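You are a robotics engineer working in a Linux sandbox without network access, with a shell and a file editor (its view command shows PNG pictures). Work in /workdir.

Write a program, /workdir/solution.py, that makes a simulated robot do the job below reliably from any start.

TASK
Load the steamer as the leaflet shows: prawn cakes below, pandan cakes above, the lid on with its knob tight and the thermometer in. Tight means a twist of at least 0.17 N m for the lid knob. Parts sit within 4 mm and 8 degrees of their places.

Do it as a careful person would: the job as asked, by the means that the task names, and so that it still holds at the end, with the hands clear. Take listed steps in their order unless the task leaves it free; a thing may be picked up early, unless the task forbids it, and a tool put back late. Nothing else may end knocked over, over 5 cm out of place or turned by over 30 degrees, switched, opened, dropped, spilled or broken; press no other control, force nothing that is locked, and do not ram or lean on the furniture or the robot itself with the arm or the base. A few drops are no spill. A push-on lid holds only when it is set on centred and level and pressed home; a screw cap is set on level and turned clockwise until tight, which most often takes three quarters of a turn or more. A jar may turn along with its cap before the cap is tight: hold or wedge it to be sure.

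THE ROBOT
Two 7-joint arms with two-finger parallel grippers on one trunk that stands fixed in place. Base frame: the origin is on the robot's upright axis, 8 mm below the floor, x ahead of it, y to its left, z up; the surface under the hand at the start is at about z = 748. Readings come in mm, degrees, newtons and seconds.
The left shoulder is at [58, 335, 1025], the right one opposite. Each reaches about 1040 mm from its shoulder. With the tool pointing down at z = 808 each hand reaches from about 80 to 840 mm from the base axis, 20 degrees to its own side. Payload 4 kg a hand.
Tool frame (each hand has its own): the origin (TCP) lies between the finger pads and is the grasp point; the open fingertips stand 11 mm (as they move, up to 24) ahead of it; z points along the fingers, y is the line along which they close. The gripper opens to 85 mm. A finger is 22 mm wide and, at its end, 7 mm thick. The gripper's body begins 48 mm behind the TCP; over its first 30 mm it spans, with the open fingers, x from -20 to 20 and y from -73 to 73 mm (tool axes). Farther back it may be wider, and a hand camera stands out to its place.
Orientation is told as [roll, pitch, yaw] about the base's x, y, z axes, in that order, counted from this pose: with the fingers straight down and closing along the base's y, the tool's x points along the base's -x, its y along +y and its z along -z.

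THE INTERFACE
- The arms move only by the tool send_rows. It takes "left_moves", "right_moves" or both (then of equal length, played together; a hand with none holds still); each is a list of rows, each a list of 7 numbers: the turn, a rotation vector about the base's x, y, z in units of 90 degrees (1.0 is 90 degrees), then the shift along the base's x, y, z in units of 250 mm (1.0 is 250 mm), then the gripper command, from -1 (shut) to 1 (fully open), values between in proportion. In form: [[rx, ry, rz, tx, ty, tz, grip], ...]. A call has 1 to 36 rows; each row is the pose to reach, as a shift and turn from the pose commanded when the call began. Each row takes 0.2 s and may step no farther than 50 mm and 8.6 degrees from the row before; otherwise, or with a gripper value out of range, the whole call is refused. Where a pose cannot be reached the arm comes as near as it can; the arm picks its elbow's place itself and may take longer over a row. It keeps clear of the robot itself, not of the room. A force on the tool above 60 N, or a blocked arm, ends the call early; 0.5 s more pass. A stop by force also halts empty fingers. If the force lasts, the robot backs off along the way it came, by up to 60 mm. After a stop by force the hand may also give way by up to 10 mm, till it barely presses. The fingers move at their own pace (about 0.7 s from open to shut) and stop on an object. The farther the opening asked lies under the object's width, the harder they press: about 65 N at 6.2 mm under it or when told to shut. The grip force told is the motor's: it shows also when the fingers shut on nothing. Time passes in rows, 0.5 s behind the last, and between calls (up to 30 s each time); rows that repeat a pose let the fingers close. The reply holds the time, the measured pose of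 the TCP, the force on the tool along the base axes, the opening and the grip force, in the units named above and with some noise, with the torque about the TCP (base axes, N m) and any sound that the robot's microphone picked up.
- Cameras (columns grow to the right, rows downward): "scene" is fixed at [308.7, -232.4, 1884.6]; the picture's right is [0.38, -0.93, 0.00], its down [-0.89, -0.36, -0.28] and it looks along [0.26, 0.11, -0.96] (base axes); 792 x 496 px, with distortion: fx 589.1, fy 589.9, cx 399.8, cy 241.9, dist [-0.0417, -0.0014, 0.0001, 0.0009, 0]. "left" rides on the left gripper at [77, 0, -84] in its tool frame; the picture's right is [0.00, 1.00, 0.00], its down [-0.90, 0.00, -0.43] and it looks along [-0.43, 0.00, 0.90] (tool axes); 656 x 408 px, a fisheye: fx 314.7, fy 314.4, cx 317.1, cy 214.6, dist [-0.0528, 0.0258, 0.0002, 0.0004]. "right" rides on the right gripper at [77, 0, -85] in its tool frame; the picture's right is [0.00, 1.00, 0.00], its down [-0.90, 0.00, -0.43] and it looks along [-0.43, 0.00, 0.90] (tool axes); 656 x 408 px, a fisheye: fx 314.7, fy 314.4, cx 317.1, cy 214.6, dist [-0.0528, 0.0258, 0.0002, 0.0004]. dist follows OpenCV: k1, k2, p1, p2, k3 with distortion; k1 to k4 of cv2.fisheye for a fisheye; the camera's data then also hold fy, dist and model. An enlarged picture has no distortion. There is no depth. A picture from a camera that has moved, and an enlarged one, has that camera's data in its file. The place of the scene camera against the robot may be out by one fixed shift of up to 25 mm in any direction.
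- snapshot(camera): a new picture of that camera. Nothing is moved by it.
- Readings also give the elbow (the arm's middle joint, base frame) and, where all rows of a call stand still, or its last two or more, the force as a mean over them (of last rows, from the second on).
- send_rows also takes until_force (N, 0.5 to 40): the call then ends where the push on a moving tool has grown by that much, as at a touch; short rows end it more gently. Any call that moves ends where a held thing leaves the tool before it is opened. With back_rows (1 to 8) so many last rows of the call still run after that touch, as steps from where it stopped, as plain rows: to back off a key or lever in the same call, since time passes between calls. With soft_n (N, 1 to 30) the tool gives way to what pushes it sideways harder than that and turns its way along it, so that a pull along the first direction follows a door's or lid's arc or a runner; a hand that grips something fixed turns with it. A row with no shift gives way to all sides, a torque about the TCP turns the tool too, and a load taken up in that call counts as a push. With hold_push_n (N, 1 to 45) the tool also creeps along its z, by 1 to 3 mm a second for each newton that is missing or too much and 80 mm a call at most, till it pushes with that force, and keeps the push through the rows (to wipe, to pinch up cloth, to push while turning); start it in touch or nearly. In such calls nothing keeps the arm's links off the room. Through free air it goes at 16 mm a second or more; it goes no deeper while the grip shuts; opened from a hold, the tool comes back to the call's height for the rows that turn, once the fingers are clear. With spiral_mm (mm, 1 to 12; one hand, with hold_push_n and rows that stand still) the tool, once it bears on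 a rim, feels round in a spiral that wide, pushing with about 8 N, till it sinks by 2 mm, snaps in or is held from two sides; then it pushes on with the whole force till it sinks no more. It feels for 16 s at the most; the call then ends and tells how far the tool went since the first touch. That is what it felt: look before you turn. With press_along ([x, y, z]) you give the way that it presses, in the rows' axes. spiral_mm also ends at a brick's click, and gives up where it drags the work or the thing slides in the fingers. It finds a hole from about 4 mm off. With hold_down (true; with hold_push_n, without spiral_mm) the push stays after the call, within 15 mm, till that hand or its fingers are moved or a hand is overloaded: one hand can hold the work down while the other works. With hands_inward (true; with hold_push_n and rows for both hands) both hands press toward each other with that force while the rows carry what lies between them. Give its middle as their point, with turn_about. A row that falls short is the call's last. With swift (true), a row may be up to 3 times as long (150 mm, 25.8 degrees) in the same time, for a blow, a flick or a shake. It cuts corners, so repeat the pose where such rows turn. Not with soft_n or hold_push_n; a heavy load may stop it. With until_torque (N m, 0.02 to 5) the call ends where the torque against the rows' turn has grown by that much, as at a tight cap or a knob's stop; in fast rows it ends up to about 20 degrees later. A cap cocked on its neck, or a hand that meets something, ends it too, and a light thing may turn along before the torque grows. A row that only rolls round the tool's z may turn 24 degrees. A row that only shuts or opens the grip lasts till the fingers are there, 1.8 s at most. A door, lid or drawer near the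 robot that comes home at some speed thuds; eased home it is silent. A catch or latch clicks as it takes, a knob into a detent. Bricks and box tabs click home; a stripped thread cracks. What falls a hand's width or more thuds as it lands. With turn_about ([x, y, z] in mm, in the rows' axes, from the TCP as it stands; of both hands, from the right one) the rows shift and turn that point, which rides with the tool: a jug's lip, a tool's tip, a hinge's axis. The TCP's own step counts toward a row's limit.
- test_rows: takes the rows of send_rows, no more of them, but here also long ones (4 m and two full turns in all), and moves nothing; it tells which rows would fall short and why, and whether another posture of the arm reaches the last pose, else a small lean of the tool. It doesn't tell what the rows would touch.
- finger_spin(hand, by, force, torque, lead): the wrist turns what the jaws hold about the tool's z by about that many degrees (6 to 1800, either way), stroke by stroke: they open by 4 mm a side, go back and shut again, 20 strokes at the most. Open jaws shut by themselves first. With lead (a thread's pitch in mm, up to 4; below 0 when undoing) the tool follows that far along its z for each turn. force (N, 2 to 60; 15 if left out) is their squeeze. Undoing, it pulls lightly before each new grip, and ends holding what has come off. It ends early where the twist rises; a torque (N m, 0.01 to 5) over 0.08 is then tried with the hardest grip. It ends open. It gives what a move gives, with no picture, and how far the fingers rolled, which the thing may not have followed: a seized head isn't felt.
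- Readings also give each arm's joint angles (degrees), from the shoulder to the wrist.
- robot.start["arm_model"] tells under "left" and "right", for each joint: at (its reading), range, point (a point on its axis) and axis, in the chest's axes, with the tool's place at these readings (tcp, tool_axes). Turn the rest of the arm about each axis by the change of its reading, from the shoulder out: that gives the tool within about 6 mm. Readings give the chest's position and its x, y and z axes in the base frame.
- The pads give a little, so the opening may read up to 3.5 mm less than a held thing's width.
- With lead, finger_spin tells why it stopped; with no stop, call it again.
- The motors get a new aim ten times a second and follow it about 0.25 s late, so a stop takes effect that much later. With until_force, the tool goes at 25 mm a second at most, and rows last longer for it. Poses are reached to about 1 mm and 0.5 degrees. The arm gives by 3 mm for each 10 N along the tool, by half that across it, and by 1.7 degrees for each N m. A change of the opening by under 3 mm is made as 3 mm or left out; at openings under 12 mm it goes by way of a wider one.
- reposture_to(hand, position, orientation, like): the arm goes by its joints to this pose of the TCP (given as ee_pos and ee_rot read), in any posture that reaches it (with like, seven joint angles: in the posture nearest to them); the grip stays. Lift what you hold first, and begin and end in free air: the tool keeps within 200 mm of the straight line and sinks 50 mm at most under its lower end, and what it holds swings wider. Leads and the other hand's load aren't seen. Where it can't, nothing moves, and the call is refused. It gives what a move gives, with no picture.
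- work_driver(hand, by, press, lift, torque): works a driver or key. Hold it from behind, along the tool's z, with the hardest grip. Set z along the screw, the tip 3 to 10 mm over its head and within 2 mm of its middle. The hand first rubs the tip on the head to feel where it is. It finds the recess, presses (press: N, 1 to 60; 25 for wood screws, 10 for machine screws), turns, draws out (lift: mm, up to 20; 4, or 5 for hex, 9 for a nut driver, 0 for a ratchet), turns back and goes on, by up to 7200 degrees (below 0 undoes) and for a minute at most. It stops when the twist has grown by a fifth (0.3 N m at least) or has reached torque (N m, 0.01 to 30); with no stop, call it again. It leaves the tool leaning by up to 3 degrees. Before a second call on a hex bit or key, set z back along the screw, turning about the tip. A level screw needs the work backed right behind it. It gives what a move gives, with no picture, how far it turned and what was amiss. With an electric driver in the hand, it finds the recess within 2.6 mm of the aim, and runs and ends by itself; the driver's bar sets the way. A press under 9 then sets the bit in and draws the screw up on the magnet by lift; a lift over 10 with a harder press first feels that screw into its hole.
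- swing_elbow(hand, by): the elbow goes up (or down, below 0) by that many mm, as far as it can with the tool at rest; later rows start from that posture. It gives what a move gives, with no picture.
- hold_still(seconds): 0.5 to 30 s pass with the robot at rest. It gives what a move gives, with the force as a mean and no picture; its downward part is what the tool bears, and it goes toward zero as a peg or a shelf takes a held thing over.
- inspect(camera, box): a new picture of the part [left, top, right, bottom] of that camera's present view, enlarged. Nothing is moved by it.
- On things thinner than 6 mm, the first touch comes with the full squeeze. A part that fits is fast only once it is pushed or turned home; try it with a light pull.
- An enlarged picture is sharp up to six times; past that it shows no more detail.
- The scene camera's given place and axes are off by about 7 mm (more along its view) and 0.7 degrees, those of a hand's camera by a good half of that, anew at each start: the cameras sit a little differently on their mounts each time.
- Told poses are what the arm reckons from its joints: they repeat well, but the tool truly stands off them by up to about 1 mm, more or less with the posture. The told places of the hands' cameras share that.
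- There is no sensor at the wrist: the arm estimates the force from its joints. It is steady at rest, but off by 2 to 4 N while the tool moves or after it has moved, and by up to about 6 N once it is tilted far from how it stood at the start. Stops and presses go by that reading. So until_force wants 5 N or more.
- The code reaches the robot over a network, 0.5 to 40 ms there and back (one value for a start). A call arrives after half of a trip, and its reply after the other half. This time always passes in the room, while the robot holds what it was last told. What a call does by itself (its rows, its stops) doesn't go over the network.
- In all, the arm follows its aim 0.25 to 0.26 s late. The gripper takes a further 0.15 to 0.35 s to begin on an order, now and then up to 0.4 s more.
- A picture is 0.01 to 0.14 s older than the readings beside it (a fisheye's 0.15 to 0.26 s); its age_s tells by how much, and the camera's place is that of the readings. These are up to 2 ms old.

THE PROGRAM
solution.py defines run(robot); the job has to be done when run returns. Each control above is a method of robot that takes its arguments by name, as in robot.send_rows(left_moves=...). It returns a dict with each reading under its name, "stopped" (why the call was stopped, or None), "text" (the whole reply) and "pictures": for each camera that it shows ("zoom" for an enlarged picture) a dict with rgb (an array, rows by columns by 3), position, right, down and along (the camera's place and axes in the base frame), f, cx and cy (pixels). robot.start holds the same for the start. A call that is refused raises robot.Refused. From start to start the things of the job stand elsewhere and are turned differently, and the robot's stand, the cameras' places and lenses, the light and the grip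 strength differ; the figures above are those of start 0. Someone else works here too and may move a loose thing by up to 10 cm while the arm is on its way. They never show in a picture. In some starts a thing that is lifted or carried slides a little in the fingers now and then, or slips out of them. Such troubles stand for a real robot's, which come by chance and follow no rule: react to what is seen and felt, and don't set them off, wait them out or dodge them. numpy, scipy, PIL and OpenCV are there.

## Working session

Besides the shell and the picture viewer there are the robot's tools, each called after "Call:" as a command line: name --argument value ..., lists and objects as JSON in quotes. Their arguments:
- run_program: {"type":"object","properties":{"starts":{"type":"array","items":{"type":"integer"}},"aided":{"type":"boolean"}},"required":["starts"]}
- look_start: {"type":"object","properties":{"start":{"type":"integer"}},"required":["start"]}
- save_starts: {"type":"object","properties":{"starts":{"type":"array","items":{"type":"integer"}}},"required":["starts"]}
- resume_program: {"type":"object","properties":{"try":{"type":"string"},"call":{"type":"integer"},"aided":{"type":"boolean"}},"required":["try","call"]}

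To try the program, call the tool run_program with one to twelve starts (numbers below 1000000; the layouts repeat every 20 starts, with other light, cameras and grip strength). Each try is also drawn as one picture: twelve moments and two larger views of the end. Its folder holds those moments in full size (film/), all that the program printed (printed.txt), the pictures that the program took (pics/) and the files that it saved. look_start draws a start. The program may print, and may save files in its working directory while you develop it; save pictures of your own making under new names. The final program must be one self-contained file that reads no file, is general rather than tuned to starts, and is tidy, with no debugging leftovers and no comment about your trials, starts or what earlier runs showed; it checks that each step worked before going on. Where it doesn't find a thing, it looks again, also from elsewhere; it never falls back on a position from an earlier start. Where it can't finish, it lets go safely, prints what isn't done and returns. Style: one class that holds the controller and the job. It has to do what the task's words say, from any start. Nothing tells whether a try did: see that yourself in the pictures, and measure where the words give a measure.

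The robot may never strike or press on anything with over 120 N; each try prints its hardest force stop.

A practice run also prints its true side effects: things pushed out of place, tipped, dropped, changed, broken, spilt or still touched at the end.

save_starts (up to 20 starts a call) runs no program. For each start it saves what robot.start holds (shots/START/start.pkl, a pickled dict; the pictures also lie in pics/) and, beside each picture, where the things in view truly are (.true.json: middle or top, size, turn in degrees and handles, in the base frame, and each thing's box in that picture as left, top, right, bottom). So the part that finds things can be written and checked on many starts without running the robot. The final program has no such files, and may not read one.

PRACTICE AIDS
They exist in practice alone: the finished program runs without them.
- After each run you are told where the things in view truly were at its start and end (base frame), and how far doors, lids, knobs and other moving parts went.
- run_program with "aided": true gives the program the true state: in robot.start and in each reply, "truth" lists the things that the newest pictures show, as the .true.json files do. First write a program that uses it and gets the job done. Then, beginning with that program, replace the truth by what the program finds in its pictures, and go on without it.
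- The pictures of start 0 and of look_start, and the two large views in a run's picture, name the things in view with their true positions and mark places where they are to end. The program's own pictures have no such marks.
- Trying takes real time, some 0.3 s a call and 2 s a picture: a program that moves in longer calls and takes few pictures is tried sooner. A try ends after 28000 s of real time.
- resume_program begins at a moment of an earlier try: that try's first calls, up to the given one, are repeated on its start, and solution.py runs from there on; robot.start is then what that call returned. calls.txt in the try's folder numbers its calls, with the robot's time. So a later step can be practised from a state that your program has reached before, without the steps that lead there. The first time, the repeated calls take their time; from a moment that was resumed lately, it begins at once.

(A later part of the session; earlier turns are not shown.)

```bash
            self.load_cake(hand, name, hole, pick, put)
        except RuntimeError:
            self.let_go(hand)
            self.find_cake(hand, name)
            raise

    def plan_cake(self, names, holes):
        """Shares the holes out so that every cake can be brought to its own, and picks the easiest one."""
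        middle, styles = self.parts[self.top].at, list(product(SIDE, (0, 12, 22, -15)))
        picks = {(name, hand, lean): self.easiest(hand, [grip_pose(CUP, self.parts[name].at, a, lean) for a in range(0, 360, 12)],
                                                  CUP.grip.wide, excess(SIDE[hand] * (middle - self.parts[name].at)[1], 100, 10))
                 for name in names for hand, lean in styles}
        puts = [{(hand, lean): self.easiest(hand, [grip_pose(CUP, middle + hole + Z * 54, bearing(hole) + a, lean) for a in (0, 180)],
                                            CUP.grip.loose, (lean / 8) ** 2) for hand, lean in styles} for hole in holes]
        costs = np.array([[[picks[(name, *style)][1] + put[style][1] for style in styles] for put in puts] for name in names])
        plans = []
        for cake, hole in zip(*linear_sum_assignment(costs.min(2))):
            name, (hand, lean) = names[cake], styles[costs[cake, hole].argmin()]
            pick, cost = picks[name, hand, lean]
            urgency = 1000 * self.on_steamer(self.parts[name].at) + 20 * self.on_steamer(self.aim[hand][:3]) - cost
            plans.append((urgency, hand, name, holes[hole], pick, puts[hole][hand, lean][0]))
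        return max(plans, key=lambda plan: plan[0])[1:]

    def load_cake(self, hand, name, hole, pick, put):
        self.grasp(hand, name, *pick)
        self.travel(hand, *put)
        place, axes = self.steady_top(self.regard(hand)).at + hole, self.in_hand(hand).axes
        self.seat(hand, place, turn(swing(axes[:, 2], Z)) @ axes, 10)
        self.release(hand)
        pic = self.picture(hand)
        place = self.steady_top(pic).at + hole
        cup = fit(pic, CUP, [(place, UPRIGHT)], 10, SHIFT_TILT)
        if cup.score < 0.4 or norm(cup.at - place) > 3.5 or angle(cup.axes[:, 2], Z) > 6:
            raise RuntimeError(f"the {name} does not sit in its hole")
        self.parts[f"loaded {name}"] = self.parts.pop(name)._replace(at=place)

    def find_cake(self, hand, name):
        """Looks for a cake that has gone astray."""
        last = self.parts.pop(name).at
        tier = self.examine(hand, self.top, TIER)
        pic = self.picture(hand, tier.at + Z * 30, 110)
        for middle in circles(pic, 23.3, tier.at[2] + CUP_SEAT + 28, 0.4)[:8]:
            cup = refine([pic], CUP, middle - Z * 26, UPRIGHT, SHIFT_TILT)
            if cup.score > 0.5 and flavour_of(pic, cup) and all(norm(cup.at - part.at) > 25 for part in self.parts.values() if part.shape is CUP):
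                self.parts[name] = cup
                return
        self.note_cakes(next(self.sweep(hand, 1, [last])))

    def set_knob(self):
        lid = self.examine("right", "lid", LID)
        self.lid_place = lid.at
        if self.knob_on("right", lid):
            return True
        self.examine("right", "knob", KNOB)
        self.note_clutter(self.picture("right"))
        self.carry("right", "knob", lid.at + Z * KNOB_SEAT, 0)

    def knob_on(self, hand, lid):
        seat = lid.at + Z * (KNOB_SEAT - 2)
        knob = locate(self.picture(hand, seat + Z * 20, 50), KNOB, seat, 8, SLIDE)
        return knob.score > 0.45 and norm(knob.at - seat) < 3

    def hold_lid(self, hand, lid):
        """Presses on the lid's slope with the fingertips, from the side, so that it does not turn with the knob."""
        bearings = [SIDE[hand] * a for a in range(50, 131, 10) if angle(toward(SIDE[hand] * a), lid.axes[:, 0]) > 28]
        poses = [(lid.at + 65 * toward(a) + Z * 36 - tool(a, -50) @ [10, 0, 23], tool(a, -50)) for a in bearings]
        self.travel(hand, *self.easiest(hand, poses, 14, [((abs(a) - 90) / 15) ** 2 for a in bearings])[0], 14)
        if not self.move(hand, by=Z * -26, shift=2, until_force=6):
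            raise RuntimeError("the holding hand did not meet the lid")
        self.move(hand, by=Z * -11, shift=3)

    def tighten(self):
        """Screws the knob down stroke by stroke until the twist shows that it is tight."""
        def at_knob(hand, lid, roll, turned=0):
            heading = bearing(lid.at - SHOULDER[hand]) + roll
            return grip_pose(KNOB, lid.at + Z * (KNOB_SEAT - min(turned / 360, 4)), heading)

        hand = min(SIDE, key=lambda h: strain(h, *at_knob(h, self.parts["lid"], 0)) + 20 * SIDE[h])
        lid = self.examine(hand, "lid", LID)
        at, axes = at_knob(hand, lid, 80)
        self.travel(hand, at + Z * 22, axes, KNOB.grip.loose)
        self.hold_lid(OTHER[hand], lid)
        if self.move(hand, at, until_force=10):
            raise RuntimeError("the fingers met something at the knob")
        tight = False
        for turned in range(0, 2200, 160):
            self.move(hand, *at_knob(hand, lid, 80, turned))
            self.set_opening(hand, 0)
            self.move(hand, by=Z * -4, shift=2)
            at, axes = at_knob(hand, lid, -80, turned + 160)
            while not tight and self.move(hand, at - Z * 4, axes, twist=8 if turned < 900 else 3, until_torque=0.33):
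                tight = self.twist_holds(hand)
            self.move(hand, by=Z * max(0, self.pose(hand)[0][2] - self.aim[hand][2]))
            self.set_opening(hand, KNOB.grip.loose)
            if tight:
                break
        for each in (hand, OTHER[hand]):
            self.move(each, by=Z * 36, shift=12)
        return tight

    def twist_holds(self, hand):
        """Turns on in small steps to tell a tight knob from noise in the torque."""
        twists = []
        for _ in range(4):
            self.move(hand, axes=turn(Z * -2.5) @ pose_at(self.aim[hand])[1], twist=1.5)
            twists.append(self.read(hand, "moment")[2])
            if twists[-1] > 0.5 or sum(twists[-2:]) > 0.7:
                return True
        return False

    def straighten_lid(self):
        """Turns and slides the lid back by its knob if it has followed the tightening."""
        lid = self.examine("right", "lid", LID)
        by, shift = wrap(self.yaw - bearing(lid.axes[:, 0])), flat(self.lid_place - lid.at)
        if abs(by) < 1.2 and (norm(shift) < 0.8 or norm(self.offset - shift) < 1.5):
            return True
        knob = lid.at + Z * (KNOB_SEAT - 4)
        poses = [grip_pose(KNOB, knob + Z * 24, a, lean) for a in range(-60, 91, 15) for lean in (0, 12)]
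        at, axes = self.easiest("right", poses, KNOB.grip.loose)[0]
        self.travel("right", at, axes, KNOB.grip.loose)
        self.move("right", by=Z * -24, until_force=10)
        self.close_on("right", "knob", self.parts["knob"]._replace(at=knob, axes=UPRIGHT))
        self.move("right", *self.holding("right", knob + shift, turn(Z * by)), shift=1, twist=3)
        self.release("right")

    def insertion(self, hand, offset, turned):
        """The tool pose that holds the thermometer just over the grommet, and its cost."""
        lid = self.parts["lid"]
        above = lid.at + lid.axes @ GROMMET + Z * (GAUGE.height + 14)
        return self.easiest(hand, [(above - tool(a) @ turned.T @ offset, tool(a) @ turned.T) for a in range(0, 360, 12)],
                            GAUGE.grip.loose, [excess(abs(wrap(a - self.yaw, 180)), 40, 3) for a in range(0, 360, 12)])

    def take_gauge(self):
        """Takes the thermometer across its dial. Returns whether the other hand has to take it over."""
        gauge, plans = self.examine("right", "thermometer", GAUGE), []
        self.note_clutter(self.picture("right"))
        for slant in range(-180, 180, 10):
            poses = []
            for roll in range(0, 360, 12):
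                axes = gauge.axes @ turn(Z * roll) @ turn(Y * -slant)
                at = gauge.at - 14 * axes[:, 2]
                low = self.table + 2 - (at + hand_points(34)[:, :3] @ axes.T)[hand_points(34)[:, 3] == 0, 2].min()
                if angle(axes[:, 2], -Z) < 50 and abs(axes[2, 1]) < 0.25:
                    poses.append((at + max(low, 0) / axes[2, 2] * axes[:, 2], axes))
            if poses:
                pick, cost = self.easiest("right", poses, GAUGE.grip.wide, [(angle(axes[:, 2], -Z) / 12) ** 2 for _, axes in poses])
                if abs(slant) <= 90:
                    plans.append((cost + self.insertion("right", 14 * Z, turn(Y * slant))[1] + (slant / 16) ** 2, pick, slant, False))
                if not -100 < slant < 90:
                    plans.append((cost + 30, pick, slant, True))
        _, pick, slant, over = min(plans, key=lambda plan: plan[0])
        self.parts["thermometer"] = gauge._replace(axes=pick[1] @ turn(Y * slant))
        self.grasp("right", "thermometer", *pick)
        return over

    def hand_over(self):
        """The left hand takes the dial from the front, its fingers crosswise to those of the right hand."""
        slant = min((0, -8, -16), key=lambda a: self.insertion("left", 16 * Z, turn(Y * a))[1] + (a / 8) ** 2)
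        y, plans = min(self.parts["lid"].at[1] - 170, -130), []
        for x, z, heading, lean, roll in product((420, 500), (220, 290), (60, 85, 110), (-40, -60, -80), range(-90, 91, 45)):
            at, axes = np.array([x, y, self.table + z]), tool(heading, lean) @ turn(Z * roll)
            left = axes @ turn(Y * -slant)
            right, cost = self.easiest("right", [self.holding("right", at, axes @ turn(Z * a)) for a in (90, -90)], 34)
            plans.append((cost + self.easiest("left", [(at - 16 * left[:, 2], left)], 52)[1] + z / 50, right, left))
        _, right, left = min(plans, key=lambda plan: plan[0])
        self.travel("right", *right)
        gauge = self.in_hand("right")
        self.travel("left", gauge.at - 66 * left[:, 2], left, GAUGE.grip.wide)
        poses = [(gauge.at + slid * left[:, 2], turn(right[1][:, 1] * a) @ gauge.axes) for a in range(-18, 19, 6) for slid in (-4, 0, 4)]
        seen = fit(self.picture("left", gauge.at, 40), GAUGE, poses, 12, SHIFT_TILT, left, tries=4)
        if seen.score < 0.5:
            raise RuntimeError("the left hand does not see the dial")
        left = turn(swing(gauge.axes[:, 2], seen.axes[:, 2])) @ left
        self.move("left", seen.at - 40 * left[:, 2], left, shift=15)
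        if self.move("left", seen.at - 17 * left[:, 2], until_force=8):
            raise RuntimeError("the hands met at the dial")
        self.close_on("left", "thermometer", seen)
        del self.held["right"]
        self.set_opening("right", GAUGE.grip.wide)
        self.move("right", by=-70 * right[1][:, 2], shift=15)
        self.move("left", by=-40 * left[:, 2], shift=20)
        self.park("right")

    def insert_gauge(self):
        lid = self.examine("right", "lid", LID)
        place = lid.at + lid.axes @ GROMMET + Z * 6
        seen = fit(self.picture("right", place, 35), GAUGE, [(place, tool(0))], 6, SHIFT)
        if seen.score > 0.5 and norm(seen.at - place) < 6:
            return True
        hand = "right"
        if self.take_gauge():
            self.hand_over()
            hand = "left"
        self.travel(hand, *self.insertion(hand, *self.held[hand][1:])[0])
        self.regard(hand)
        lid, axes = self.steady_top(self.picture(hand)), self.in_hand(hand).axes
        self.seat(hand, lid.at + lid.axes @ GROMMET + Z * 6, turn(swing(axes[:, 2], -Z)) @ axes, 30)
        self.release(hand)

    def let_go(self, hand):
        if hand in self.held:
            self.put_back(hand)
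        else:
            self.move(hand, by=Z * 30, shift=15)

    def persist(self, step, tries):
        for _ in range(tries):
            try:
                if step():
                    return True
            except (RuntimeError, self.robot.Refused) as setback:
                print(f"Setback: {setback}")
                for hand in sorted(SIDE, key=lambda h: h in self.held):
                    self.let_go(hand)
        return False

    def job(self):
        return [("measuring the left camera", partial(self.view_tier, "left", "lower tier"), 4),
                ("measuring the right camera", partial(self.view_tier, "right", "upper tier"), 4),
                ("surveying the table", self.survey, 3),
                ("the lower tier", partial(self.stack, "left", "lower tier", TIER), 7),
                ("the prawn cakes", partial(self.fill, "prawn"), 14),
                ("the upper tier", partial(self.stack, "right", "upper tier", TIER), 7),
                ("the pandan cakes", partial(self.fill, "pandan"), 14),
                ("the lid", partial(self.stack, "right", "lid", LID), 7),
                ("the knob", self.set_knob, 6),
                ("tightening the knob", self.tighten, 3),
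                ("straightening the lid", self.straighten_lid, 4),
                ("the thermometer", self.insert_gauge, 6)]

    def run(self):
        job = self.job()
        while job and self.persist(*job[0][1:]):
            job.pop(0)
        for hand in SIDE:
            self.park(hand)
        print("Not done: " + ", ".join(label for label, _, _ in job) if job else "The steamer is loaded.")


def run(robot):
    SteamerLoader(robot).run()
E
cat > dev/h.py <<'E'


# ======== development harness
import sys, time, pickle, traceback
np.set_printoptions(precision=1,suppress=True,linewidth=220)
T0=time.time(); LOG=open('log.txt','w',1); _print=print; S={'n':0,'truth':None,'me':None,'calls':0}
def log(*a): _print('%4.0f %5.0f #%d'%(time.time()-T0,S['me'].readings['time_s'] if S['me'] else 0,S['calls']),*a,file=LOG)
def print(*a): log('PRINT',*a); _print(*a)
NAMES={id(POT):'steamer pot',id(TIER):'steamer tier',id(CUP):'cake',id(LID):'steamer lid',id(KNOB):'lid knob',id(GAUGE):'thermometer',id(LEAFLET):'leaflet'}
def versus(f):
    n=NAMES.get(id(f.shape),'?'); c=f.at+f.axes[:,2]*(15 if f.shape is GAUGE else f.shape.height/2)
    L=[t for t in S['truth'] or [] if t['name'].endswith(n)]
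    s='%s %s yaw %.1f tilt %.1f score %.2f'%(n,f.at,bearing(f.axes[:,0]),angle(f.axes[:,2],-Z if f.shape is GAUGE else Z),f.score)
    if L:
        t=min(L,key=lambda t:norm(c-t['centre'])); s+=' ERR %s yaw %.1f ttilt %d'%(c-t['centre'],wrap(bearing(f.axes[:,0])-t['yaw'],f.shape.period) if f.shape.period>12 else 0,t['tilt'])
    return s
def wrapf(name):
    g=globals()[name]
    def w(*a,**k):
        r=g(*a,**k); c=sys._getframe(1).f_code.co_name
        if c not in('locate','<listcomp>'): log('   ',name,c,versus(r))
        return r
    globals()[name]=w
wrapf('fit'); wrapf('locate')
class Counted:
    def __init__(s,r): s.r=r; s.start=r.start; s.Refused=r.Refused
    def __getattr__(s,k):
        def f(**kw): S['calls']+=1; return getattr(s.r,k)(**kw)
        return f
class Dev(SteamerLoader):
    def play(s,h,stops,*a,**k):
        f=sys._getframe(1); c=f.f_code.co_name+'<'+f.f_back.f_code.co_name
        try: return super().play(h,stops,*a,**k)
        finally:
            r=s.readings; ex=[l[:160] for l in r['text'].split('\n') if not l.startswith(('left_','right_','chest','time_s','left joints','right joints','stopped'))]
            e=coordinates(*s.pose(h),stops[-1][6])-stops[-1]
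            log(h[0],c,s.pose(h)[0],'h%.0f l%.0f'%(s.aim[h][6],norm(s.aim[h][3:6])),'e',e[:3],'%.1f'%norm(e[3:]),'F',s.read(h,'contact_force'),'M%.2f'%s.read(h,'moment')[2],'o',r[h+'_opening'],r[h+'_gripper_force'],'j',np.round(r[h+'_joint angles']).astype(int),(r['stopped'] or '')[:110],ex or '')
    def picture(s,h,*a):
        p=super().picture(h,*a); S['n']+=1; c=sys._getframe(1).f_code.co_name
        q={k:v for k,v in p.items() if k!='rgb'}; q['png']=cv2.imencode('.png',p['rgb'])[1]; q['truth']=S['truth']; q['table']=s.table
        pickle.dump(q,open('p%03d.pkl'%S['n'],'wb')); log('PIC',S['n'],h,c); return p
    def state(s):
        d={k:v for k,v in s.__dict__.items() if k not in('robot','readings','tier_views')}
        d['parts']={n:(NAMES[id(p.shape)],*p[1:]) for n,p in s.parts.items()}; d['lens']={h:{k:v for k,v in s.robot.start['pictures'][h].items() if k!='rgb'} for h in SIDE}; return d
    def persist(s,step,tries):
        S['step']=S.get('step',-1)+1; pickle.dump((S['calls'],S['step'],s.state()),open('state%d.pkl'%S['step'],'wb'))
        log('STEP',S['step'],getattr(step,'func',step).__name__); r=super().persist(step,tries)
        if S['step']==2:
            log('table',s.table,s.mount,'clutter',len(s.clutter))
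            for n,p in s.parts.items(): log('   ',n,p.at,'%.2f'%p.score)
        return r
    def job(s): return super().job()[S.get('step',-1)+1:LAST]
    def let_go(s,h):
        if sys.exc_info()[1]: log('TRACE',[f.name for f in traceback.extract_tb(sys.exc_info()[2])],sys.exc_info()[1])
        return super().let_go(h)
LAST=99; RESUME=None
def run(robot):
    r=Counted(robot)
    for k in('snapshot','inspect'):
        def f(k=k,**kw):
            S['calls']+=1; x=getattr(robot,k)(**kw); S['truth']=x.get('truth'); return x
        setattr(r,k,f)
    me=S['me']=Dev(r)
    if RESUME:
        import base64; S['calls'],step,d=pickle.loads(base64.b64decode(RESUME)); S['step']=step-1; sh={NAMES[id(x)]:x for x in(POT,TIER,CUP,LID,KNOB,GAUGE,LEAFLET)}
        r.start=dict(r.start,pictures={h:dict(v,rgb=np.zeros((408,656,3),np.uint8)) for h,v in d.pop('lens').items()})
        d['parts']={n:Found(sh[p[0]],*p[1:]) for n,p in d['parts'].items()}; me.__dict__.update(d)
    try: me.run()
    except Exception: log(traceback.format_exc()); raise
    log('END cpu',time.process_time())
E
cat > dev/mk.sh <<'E'
#!/bin/bash
# usage: mk.sh [LAST] [statefile]   or   mk.sh final
cd /workdir
cat dev/p1.py dev/p2.py dev/p3.py > dev/sol.py
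if [ "$1" = final ]; then cp dev/sol.py solution.py; else
cat dev/sol.py dev/h.py > solution.py
echo "LAST=${1:-99}" >> solution.py
if [ -n "$2" ]; then echo "RESUME='$(base64 -w0 $2)'" >> solution.py; python3 -c "import pickle;print('call',pickle.load(open('$2','rb'))[0])"; fi
fi
python3 -m py_compile solution.py && wc -l dev/sol.py
E
chmod +x dev/mk.sh; sed -i 's/from p1 import/from sol import/' dev/vt.py; dev/mk.sh 5; cd dev; python3 -c "
from sol import *
print(EYE_AXES.T.round(2), tool(180).round(1))"; python3 -m pyflakes sol.py 2>/dev/null
```

```text
1133 dev/sol.py
[[ 0.    1.    0.  ]
 [-0.9   0.   -0.43]
 [-0.43  0.    0.9 ]] [[-1.  0.  0.]
 [ 0.  1.  0.]
 [ 0.  0. -1.]]
```

```bash
cd /workdir && cat dev/mk.sh && cat dev/p1.py
```

```text
#!/bin/bash
# usage: mk.sh [LAST] [statefile]   or   mk.sh final
cd /workdir
cat dev/p1.py dev/p2.py dev/p3.py > dev/sol.py
if [ "$1" = final ]; then cp dev/sol.py solution.py; else
cat dev/sol.py dev/h.py > solution.py
echo "LAST=${1:-99}" >> solution.py
if [ -n "$2" ]; then echo "RESUME='$(base64 -w0 $2)'" >> solution.py; python3 -c "import pickle;print('call',pickle.load(open('$2','rb'))[0])"; fi
fi
python3 -m py_compile solution.py && wc -l dev/sol.py
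"""Loads the rice cake steamer: two tiers of cakes, the lid, its knob and the thermometer.

Lengths are in mm, angles in degrees, forces in N. A pose is a pair (position, axes).
Parts are found by fitting their outlines to the edges in the hand cameras' pictures.
"""
from collections import namedtuple
from functools import partial
from itertools import count, product, takewhile

import cv2
import numpy as np
from scipy.ndimage import maximum_filter1d, uniform_filter1d
from scipy.optimize import least_squares, linear_sum_assignment
from scipy.spatial.distance import cdist
from scipy.spatial.transform import Rotation

X, Y, Z = UPRIGHT = np.eye(3)


# ---------------------------------------------------------------- geometry

def norm(v):
    return np.linalg.norm(v, axis=-1)


def unit(v):
    return v / (norm(v)[..., None] + 1e-12)


def flat(v):
    return v * np.array([1.0, 1.0, 0.0])


def turn(vector):
    return Rotation.from_rotvec(np.array(vector, float), degrees=True).as_matrix()


def turn_of(axes):
    return Rotation.from_matrix(axes).as_rotvec(degrees=True)


def angle(a, b):
    return np.degrees(np.arccos(np.clip(unit(a) @ unit(b), -1, 1)))


def swing(a, b):
    """The rotation vector that takes direction a to direction b."""
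    return unit(np.cross(a, b)) * angle(a, b)


def toward(degrees):
    a = np.radians(degrees)
    return np.stack([np.cos(a), np.sin(a), 0 * a], -1)


def bearing(v):
    return np.degrees(np.arctan2(v[1], v[0]))


def wrap(degrees, period=360):
    return (degrees + period / 2) % period - period / 2


# ---------------------------------------------------------------- the parts

# A part's frame stands at the middle of its foot; the thermometer's is in its dial, with z along the stem.
# period: the turn after which it looks the same. edges: rows of a point and its tangent.
# grain: the pixel size at which to search for them. solids: cylinders (radius, bottom, top) that hide edges.
# bulk: cylinders (x, y, top, radius) for the hands to keep clear of.
Shape = namedtuple("Shape", "radius height period edges grain bulk grip solids", defaults=[None, ()])
# Where the fingertips take a part (height, distance from its axis), and the openings to come, hold and let go with.
Grip = namedtuple("Grip", "height out wide firm loose")
Found = namedtuple("Found", "shape at axes score")


def ring(radius, z, points, middle=0 * Z):
    a = np.arange(points) * 360 / points
    return np.hstack([middle + radius * toward(a) + Z * z, toward(a + 90)])


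def line(a, b, points):
    return np.hstack([np.linspace(a, b, points), np.tile(unit(np.subtract(b, a)), (points, 1))])


HOLES = 53 * toward(54 + 72 * np.arange(5))
VENTS = [r * toward(a + 72 * k) for k in range(5)
         for r, a in ((20, 0), (20, 36), (40, 18), (52, 18), (64, 18), (76, 13.42), (76, 22.58))]
HANDLE = np.vstack([line([-14, y, 53], [14, y, 53], 8) for y in (116.3, 125.3)]
                   + [line([s * x, 103, 53], [s * (x - 1.1), 113, 53], 8) for x in (20.7, 29.7) for s in (1, -1)])
BOARD = np.array([[0, 210, 0], [0, -210, 0], [134, -210, 265], [134, 210, 265]], float)
GROMMET = np.array([56.0, 0, 35])
LEVELS = np.array([0, 68, 106, 144])
NESTING, CUP_SEAT, KNOB_SEAT = 8, 7.5, 44.5

POT = Shape(97, 76, 180, np.vstack([ring(92.9, 76, 50), ring(95.1, 76, 50), HANDLE, HANDLE * [1, -1, 1, 1, -1, 1]]), 0.8,
            [(0, 0, 76, 97), (0, 100, 58, 30), (0, -100, 58, 30)])
TIER = Shape(97, 46, 72, np.vstack([ring(92.9, 46, 50), ring(95.1, 46, 50)] + [ring(17, 12.5, 24, hole) for hole in HOLES]
                                   + [ring(1.8, 12.5, 4, vent) for vent in VENTS]), 0.8,
             [(0, 0, 46, 97)] + [(*point, 1) for point in ring(94, 46, 60)[:, :3]], Grip(24, 94, 25, 0, 20))
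CUP = Shape(24, 26, 12, np.vstack([ring(23.5, 26, 60), ring(21.8, 26, 36)]), 0.6,
            [(0, 0, 26, 24)], Grip(14.5, 0, 62, 45, 54))
LID = Shape(96, 52, 360, np.vstack([ring(95.6, 9, 50), ring(89.4, 9, 50), ring(9.9, 40, 24), ring(7.9, 0, 24, GROMMET)]), 0.8,
            [(0, 0, 10, 96), (0, 0, 22, 80), (0, 0, 52, 10), (*GROMMET, 8)], Grip(25.5, 0, 45, 0, 40))
KNOB = Shape(18, 24, 12, ring(15.9, 24, 48), 0.6, [(0, 0, 24, 18)], Grip(9, 0, 50, 0, 48))
GAUGE = Shape(17, 36, 12, np.vstack([ring(1.3, -6, 12), ring(16, -6, 36), ring(17, -5, 36), ring(17, 6, 36)]), 0.45,
              [(0, 0, 0, 17)], Grip(0, 0, 52, 28, 48), [(17, -5, 6), (2, 6, 33)])
LEAFLET = Shape(210, 265, 360, np.vstack([line(BOARD[k - 1], BOARD[k], 30) for k in range(4)]), 3,
                [(x, y, min(2 * x, 265), 14) for x in range(10, 200, 20) for y in range(-200, 201, 20)])

SLIDE, SLIDE_TURN, SHIFT, SHIFT_TILT, FREE = [0, 1], [0, 1, 5], [0, 1, 2], [0, 1, 2, 3, 4], [0, 1, 2, 3, 4, 5]


# ---------------------------------------------------------------- pictures

def fisheye_stretch(pic, off_axis):
    return 1 + sum(k * off_axis ** (2 * i + 2) for i, k in enumerate(pic["dist"]))


def project(pic, points):
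    """Pixels of points, as complex numbers: column + i row."""
    d = points - pic["position"]
    side, depth = d @ pic["right"] + 1j * (d @ pic["down"]), d @ pic["along"]
    if pic.get("model") == "fisheye":
        off_axis = np.arctan2(abs(side), depth)
        side = side / (abs(side) + 1e-9) * off_axis * fisheye_stretch(pic, off_axis)
    else:
        side = side / np.maximum(depth, 1)
    return pic["cx"] + pic["f"] * side.real + 1j * (pic["cy"] + pic.get("fy", pic["f"]) * side.imag)


def ray(pic, pixel):
    side = (pixel.real - pic["cx"]) / pic["f"] + 1j * (pixel.imag - pic["cy"]) / pic.get("fy", pic["f"])
    if pic.get("model") == "fisheye":
        off_axis = abs(side)
        for _ in range(6):
            off_axis = abs(side) / fisheye_stretch(pic, off_axis)
        side *= np.tan(off_axis) / (abs(side) + 1e-9)
    return unit(pic["along"] + side.real * pic["right"] + side.imag * pic["down"])


def sample(image, pixels):
    pixels = np.atleast_2d(pixels)
    return cv2.remap(image, np.float32(pixels.real), np.float32(pixels.imag), cv2.INTER_LINEAR)


def in_sight(pic, points):
    """Whether points lie in the picture and are not behind the fingers of the hand that took it."""
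    pixels = project(pic, points)
    rows, columns = pic["rgb"].shape[:2]
    seen = (abs(pixels.real - columns / 2) < columns / 2 - 4) & (abs(pixels.imag - rows / 2) < rows / 2 - 4)
    seen &= unit(points - pic["position"]) @ pic["along"] > 0.53
    tcp, axes, opening = pic["hand"]
    eye, local = (pic["position"] - tcp) @ axes, (points - tcp) @ axes
    for x in (11, 0, -11):
        share = (eye[0] - x) / np.maximum(eye[0] - local[..., 0], 1)
        y, z = (eye[k] + share * (local[..., k] - eye[k]) for k in (1, 2))
        finger = (abs(abs(y) - opening / 2 - 7) < 8.5) & (z < fingertip(opening) + 2)
        seen &= (share > 1) | ~(finger | (z < -8) & (abs(y) > opening / 2 + z + 8))
    return seen


def fingertip(opening):
    return np.interp(opening, [0, 34, 48, 70, 85], [24, 22.5, 20.5, 16, 11])


def edge_field(rgb):
    """Squared step in log brightness at each pixel, with twice the direction across the edge as its phase."""
    light = cv2.GaussianBlur(np.log(np.float32(rgb) + 12), (0, 0), 0.9)
    slope = cv2.Sobel(light, -1, 1, 0) + 1j * cv2.Sobel(light, -1, 0, 1)
    return (slope * slope).mean(2) / 6


def edges_at(pic, shrink):
    if shrink not in pic:
        pic[shrink] = edge_field(cv2.resize(pic["rgb"], None, fx=1 / shrink, fy=1 / shrink, interpolation=cv2.INTER_AREA))
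    return pic[shrink]


def shrink_for(pic, at, grain):
    """By how much to shrink the picture for pixels of about that many mm."""
    return max(1, round(grain * pic["f"] / norm(at - pic["position"])))


def outline(pic, shape, at, axes):
    """The visible edge points of a part, their pixels, and the directions across the edges."""
    eye = (pic["position"] - at) @ axes
    side = unit(np.cross(Z, eye))
    rows = np.vstack([shape.edges] + [line(s * r * side + Z * low, s * r * side + Z * high, int(high - low) // 2)
                                      for r, low, high in shape.solids for s in (1, -1)])
    if shape.solids:
        way = rows[:, None, :3] + unit(eye - rows[:, None, :3]) * np.geomspace(1, 50, 16)[:, None]
        inside = [(norm(way[..., :2]) < r - 0.1) & (way[..., 2] > low) & (way[..., 2] < high)
                  for r, low, high in shape.solids]
        rows = rows[~np.any(inside, axis=(0, 2)) & (abs(rows[:, 3:] @ unit(eye)) < 0.96)]
    points, tangents = at + rows[:, :3] @ axes.T, rows[:, 3:] @ axes.T
    seen = in_sight(pic, points)
    pixels = project(pic, points[seen])
    along = project(pic, points[seen] + 0.1 * tangents[seen]) - pixels
    return points[seen], pixels, 1j * along / (abs(along) + 1e-12), len(points)


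def search(pic, shape, poses, span, plane=Z):
    """For each pose, the place within span of it, in the given plane, where the outline matches best."""
    shrink = shrink_for(pic, poses[0][0], shape.grain)
    reach = int(span * pic["f"] / norm(poses[0][0] - pic["position"]) / shrink) + 1
    field = edges_at(pic, shrink)
    field = np.pad(field / (abs(field) + 0.015), reach + 1)
    windows = np.lib.stride_tricks.sliding_window_view(field, (2 * reach + 1,) * 2)
    results = []
    for at, axes in poses:
        points, pixels, across, total = outline(pic, shape, at, axes)
        if len(points) > 8:
            small = (pixels + 0.5 + 0.5j) / shrink
            votes = np.tensordot(np.conj(across) ** 2, windows[small.imag.astype(int) + 1, small.real.astype(int) + 1], 1).real
            row, column = np.unravel_index(votes.argmax(), votes.shape)
            middle = points.mean(0)
            sight = ray(pic, project(pic, middle) + shrink * (column - reach + 1j * (row - reach)))
            moved = pic["position"] + sight * ((middle - pic["position"]) @ plane) / (sight @ plane)
            results.append(Found(shape, at + moved - middle, axes, votes.max() / max(len(points), total / 2)))
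    return sorted(results, key=lambda f: -f.score)


def edges_across(pic, pixels, across, shrink):
    """The edge field at these pixels, turned so that an edge of the expected direction is real and positive."""
    field, spots = edges_at(pic, shrink), (pixels + 0.5 + 0.5j) / shrink - 0.5 - 0.5j
    return (sample(field.real, spots) + 1j * sample(field.imag, spots)) * np.conj(across) ** 2


def nearest_edges(pic, pixels, across, shrink):
    """How far across each outline point the likeliest edge lies, in pixels, and how clear it is (0 to 1)."""
    steps = np.arange(-4, 4.1, 0.5)
    values = edges_across(pic, pixels[:, None] + across[:, None] * steps, across[:, None], shrink)
    strength = np.sqrt(np.maximum(2 * values.real - abs(values), 0))
    before, here, after = strength[:, :-4], strength[:, 2:-2], strength[:, 4:]
    peak = (here >= strength[:, 1:-3]) & (here >= strength[:, 3:-1])
    clear = peak * here / (here + 0.06)
    best = (clear * np.exp(-steps[2:-2] ** 2 / 12)).argmax(1)
    before, here, after, clear = (v[np.arange(len(best)), best] for v in (before, here, after, clear))
    between = np.clip((after - before) / (4 * here - 2 * before - 2 * after + 1e-6), -0.5, 0.5)
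    return shrink * (steps[2:-2][best] + between), clear


def agreement(pic, shape, at, axes):
    """How well a part's outline agrees with the picture's edges: near 1 when it is there, near 0 when not."""
    _, pixels, across, total = outline(pic, shape, at, axes)
    if len(pixels) < 8:
        return 0
    values = edges_across(pic, pixels, across, shrink_for(pic, at, shape.grain / 2))
    return (values.real / (abs(values) + 0.005)).sum() / max(len(pixels), total / 2)


def refine(pics, shape, at, axes, free, frame=UPRIGHT):
    """Moves a part's outline onto the edges; free lists which of the frame's three shifts and three turns may change."""
    for grain in shape.grain / np.repeat([1, 2, 4], 4):
        matrix, pull = 0.02 * np.eye(len(free)), np.zeros(len(free))
        for pic in pics:
            points, pixels, across, _ = outline(pic, shape, at, axes)
            if len(points) < 8:
                continue
            shrink, size = shrink_for(pic, at, grain), norm(at - pic["position"]) / pic["f"]
            gap, clear = nearest_edges(pic, pixels, across, shrink)
            nudges = [frame[:, k] if k < 3 else np.radians(np.cross(frame[:, k - 3], points - at)) for k in free]
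            slopes = size * np.array([((project(pic, points + n) - pixels) / across).real for n in nudges])
            weighted = slopes * clear / (1 + (gap / shrink / 1.5) ** 4)
            matrix, pull = matrix + weighted @ slopes.T, pull + weighted @ gap * size
        step = np.zeros(6)
        step[free] = np.linalg.solve(matrix, pull)
        at, axes = at + frame @ step[:3], turn(frame @ step[3:]) @ axes
    return Found(shape, at, axes, np.mean([agreement(pic, shape, at, axes) for pic in pics]))


def fit(pic, shape, poses, span, free, frame=UPRIGHT, tries=1):
    """The best fit of a part near any of these poses."""
    fits = [refine([pic], shape, f.at, f.axes, free, frame) for f in search(pic, shape, poses, span, frame[:, 2])[:tries]]
    return max(fits, key=lambda f: f.score, default=Found(shape, *poses[0], 0))


def plan_view(pic, z, grain):
    """The picture laid onto the level z, the point under each of its pixels, and which of them are seen."""
    steps = np.arange(-1.3, 1.3, grain / (pic["position"][2] - z)) * (pic["position"][2] - z)
    points = flat(pic["position"]) + Z * z + X * steps[None, :, None] + Y * steps[:, None, None]
    return sample(pic["rgb"], project(pic, points)), points, in_sight(pic, points)


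def peaks(votes, points, apart, least):
    top = (votes == cv2.dilate(votes, np.ones((int(apart),) * 2))) & (votes > least)
    return points[top][np.argsort(-votes[top])]


def circles(pic, radius, z, least):
    """Middles of level circles of that radius at that height, the clearest first."""
    grain = 1.2 if radius < 50 else 2.5
    view, points, seen = plan_view(pic, z, grain)
    field = edge_field(view) * seen
    field /= abs(field) + 0.03
    steps = np.arange(-int(radius / grain) - 3, int(radius / grain) + 4)
    spokes = steps[None, :] + 1j * steps[:, None]
    mask = np.exp(-(abs(spokes) - radius / grain) ** 2 + 2j * np.angle(spokes))
    mask /= abs(mask).sum()
    votes = cv2.filter2D(field.real, -1, mask.real) + cv2.filter2D(field.imag, -1, mask.imag)
    return peaks(votes, points, radius / grain, least)
```

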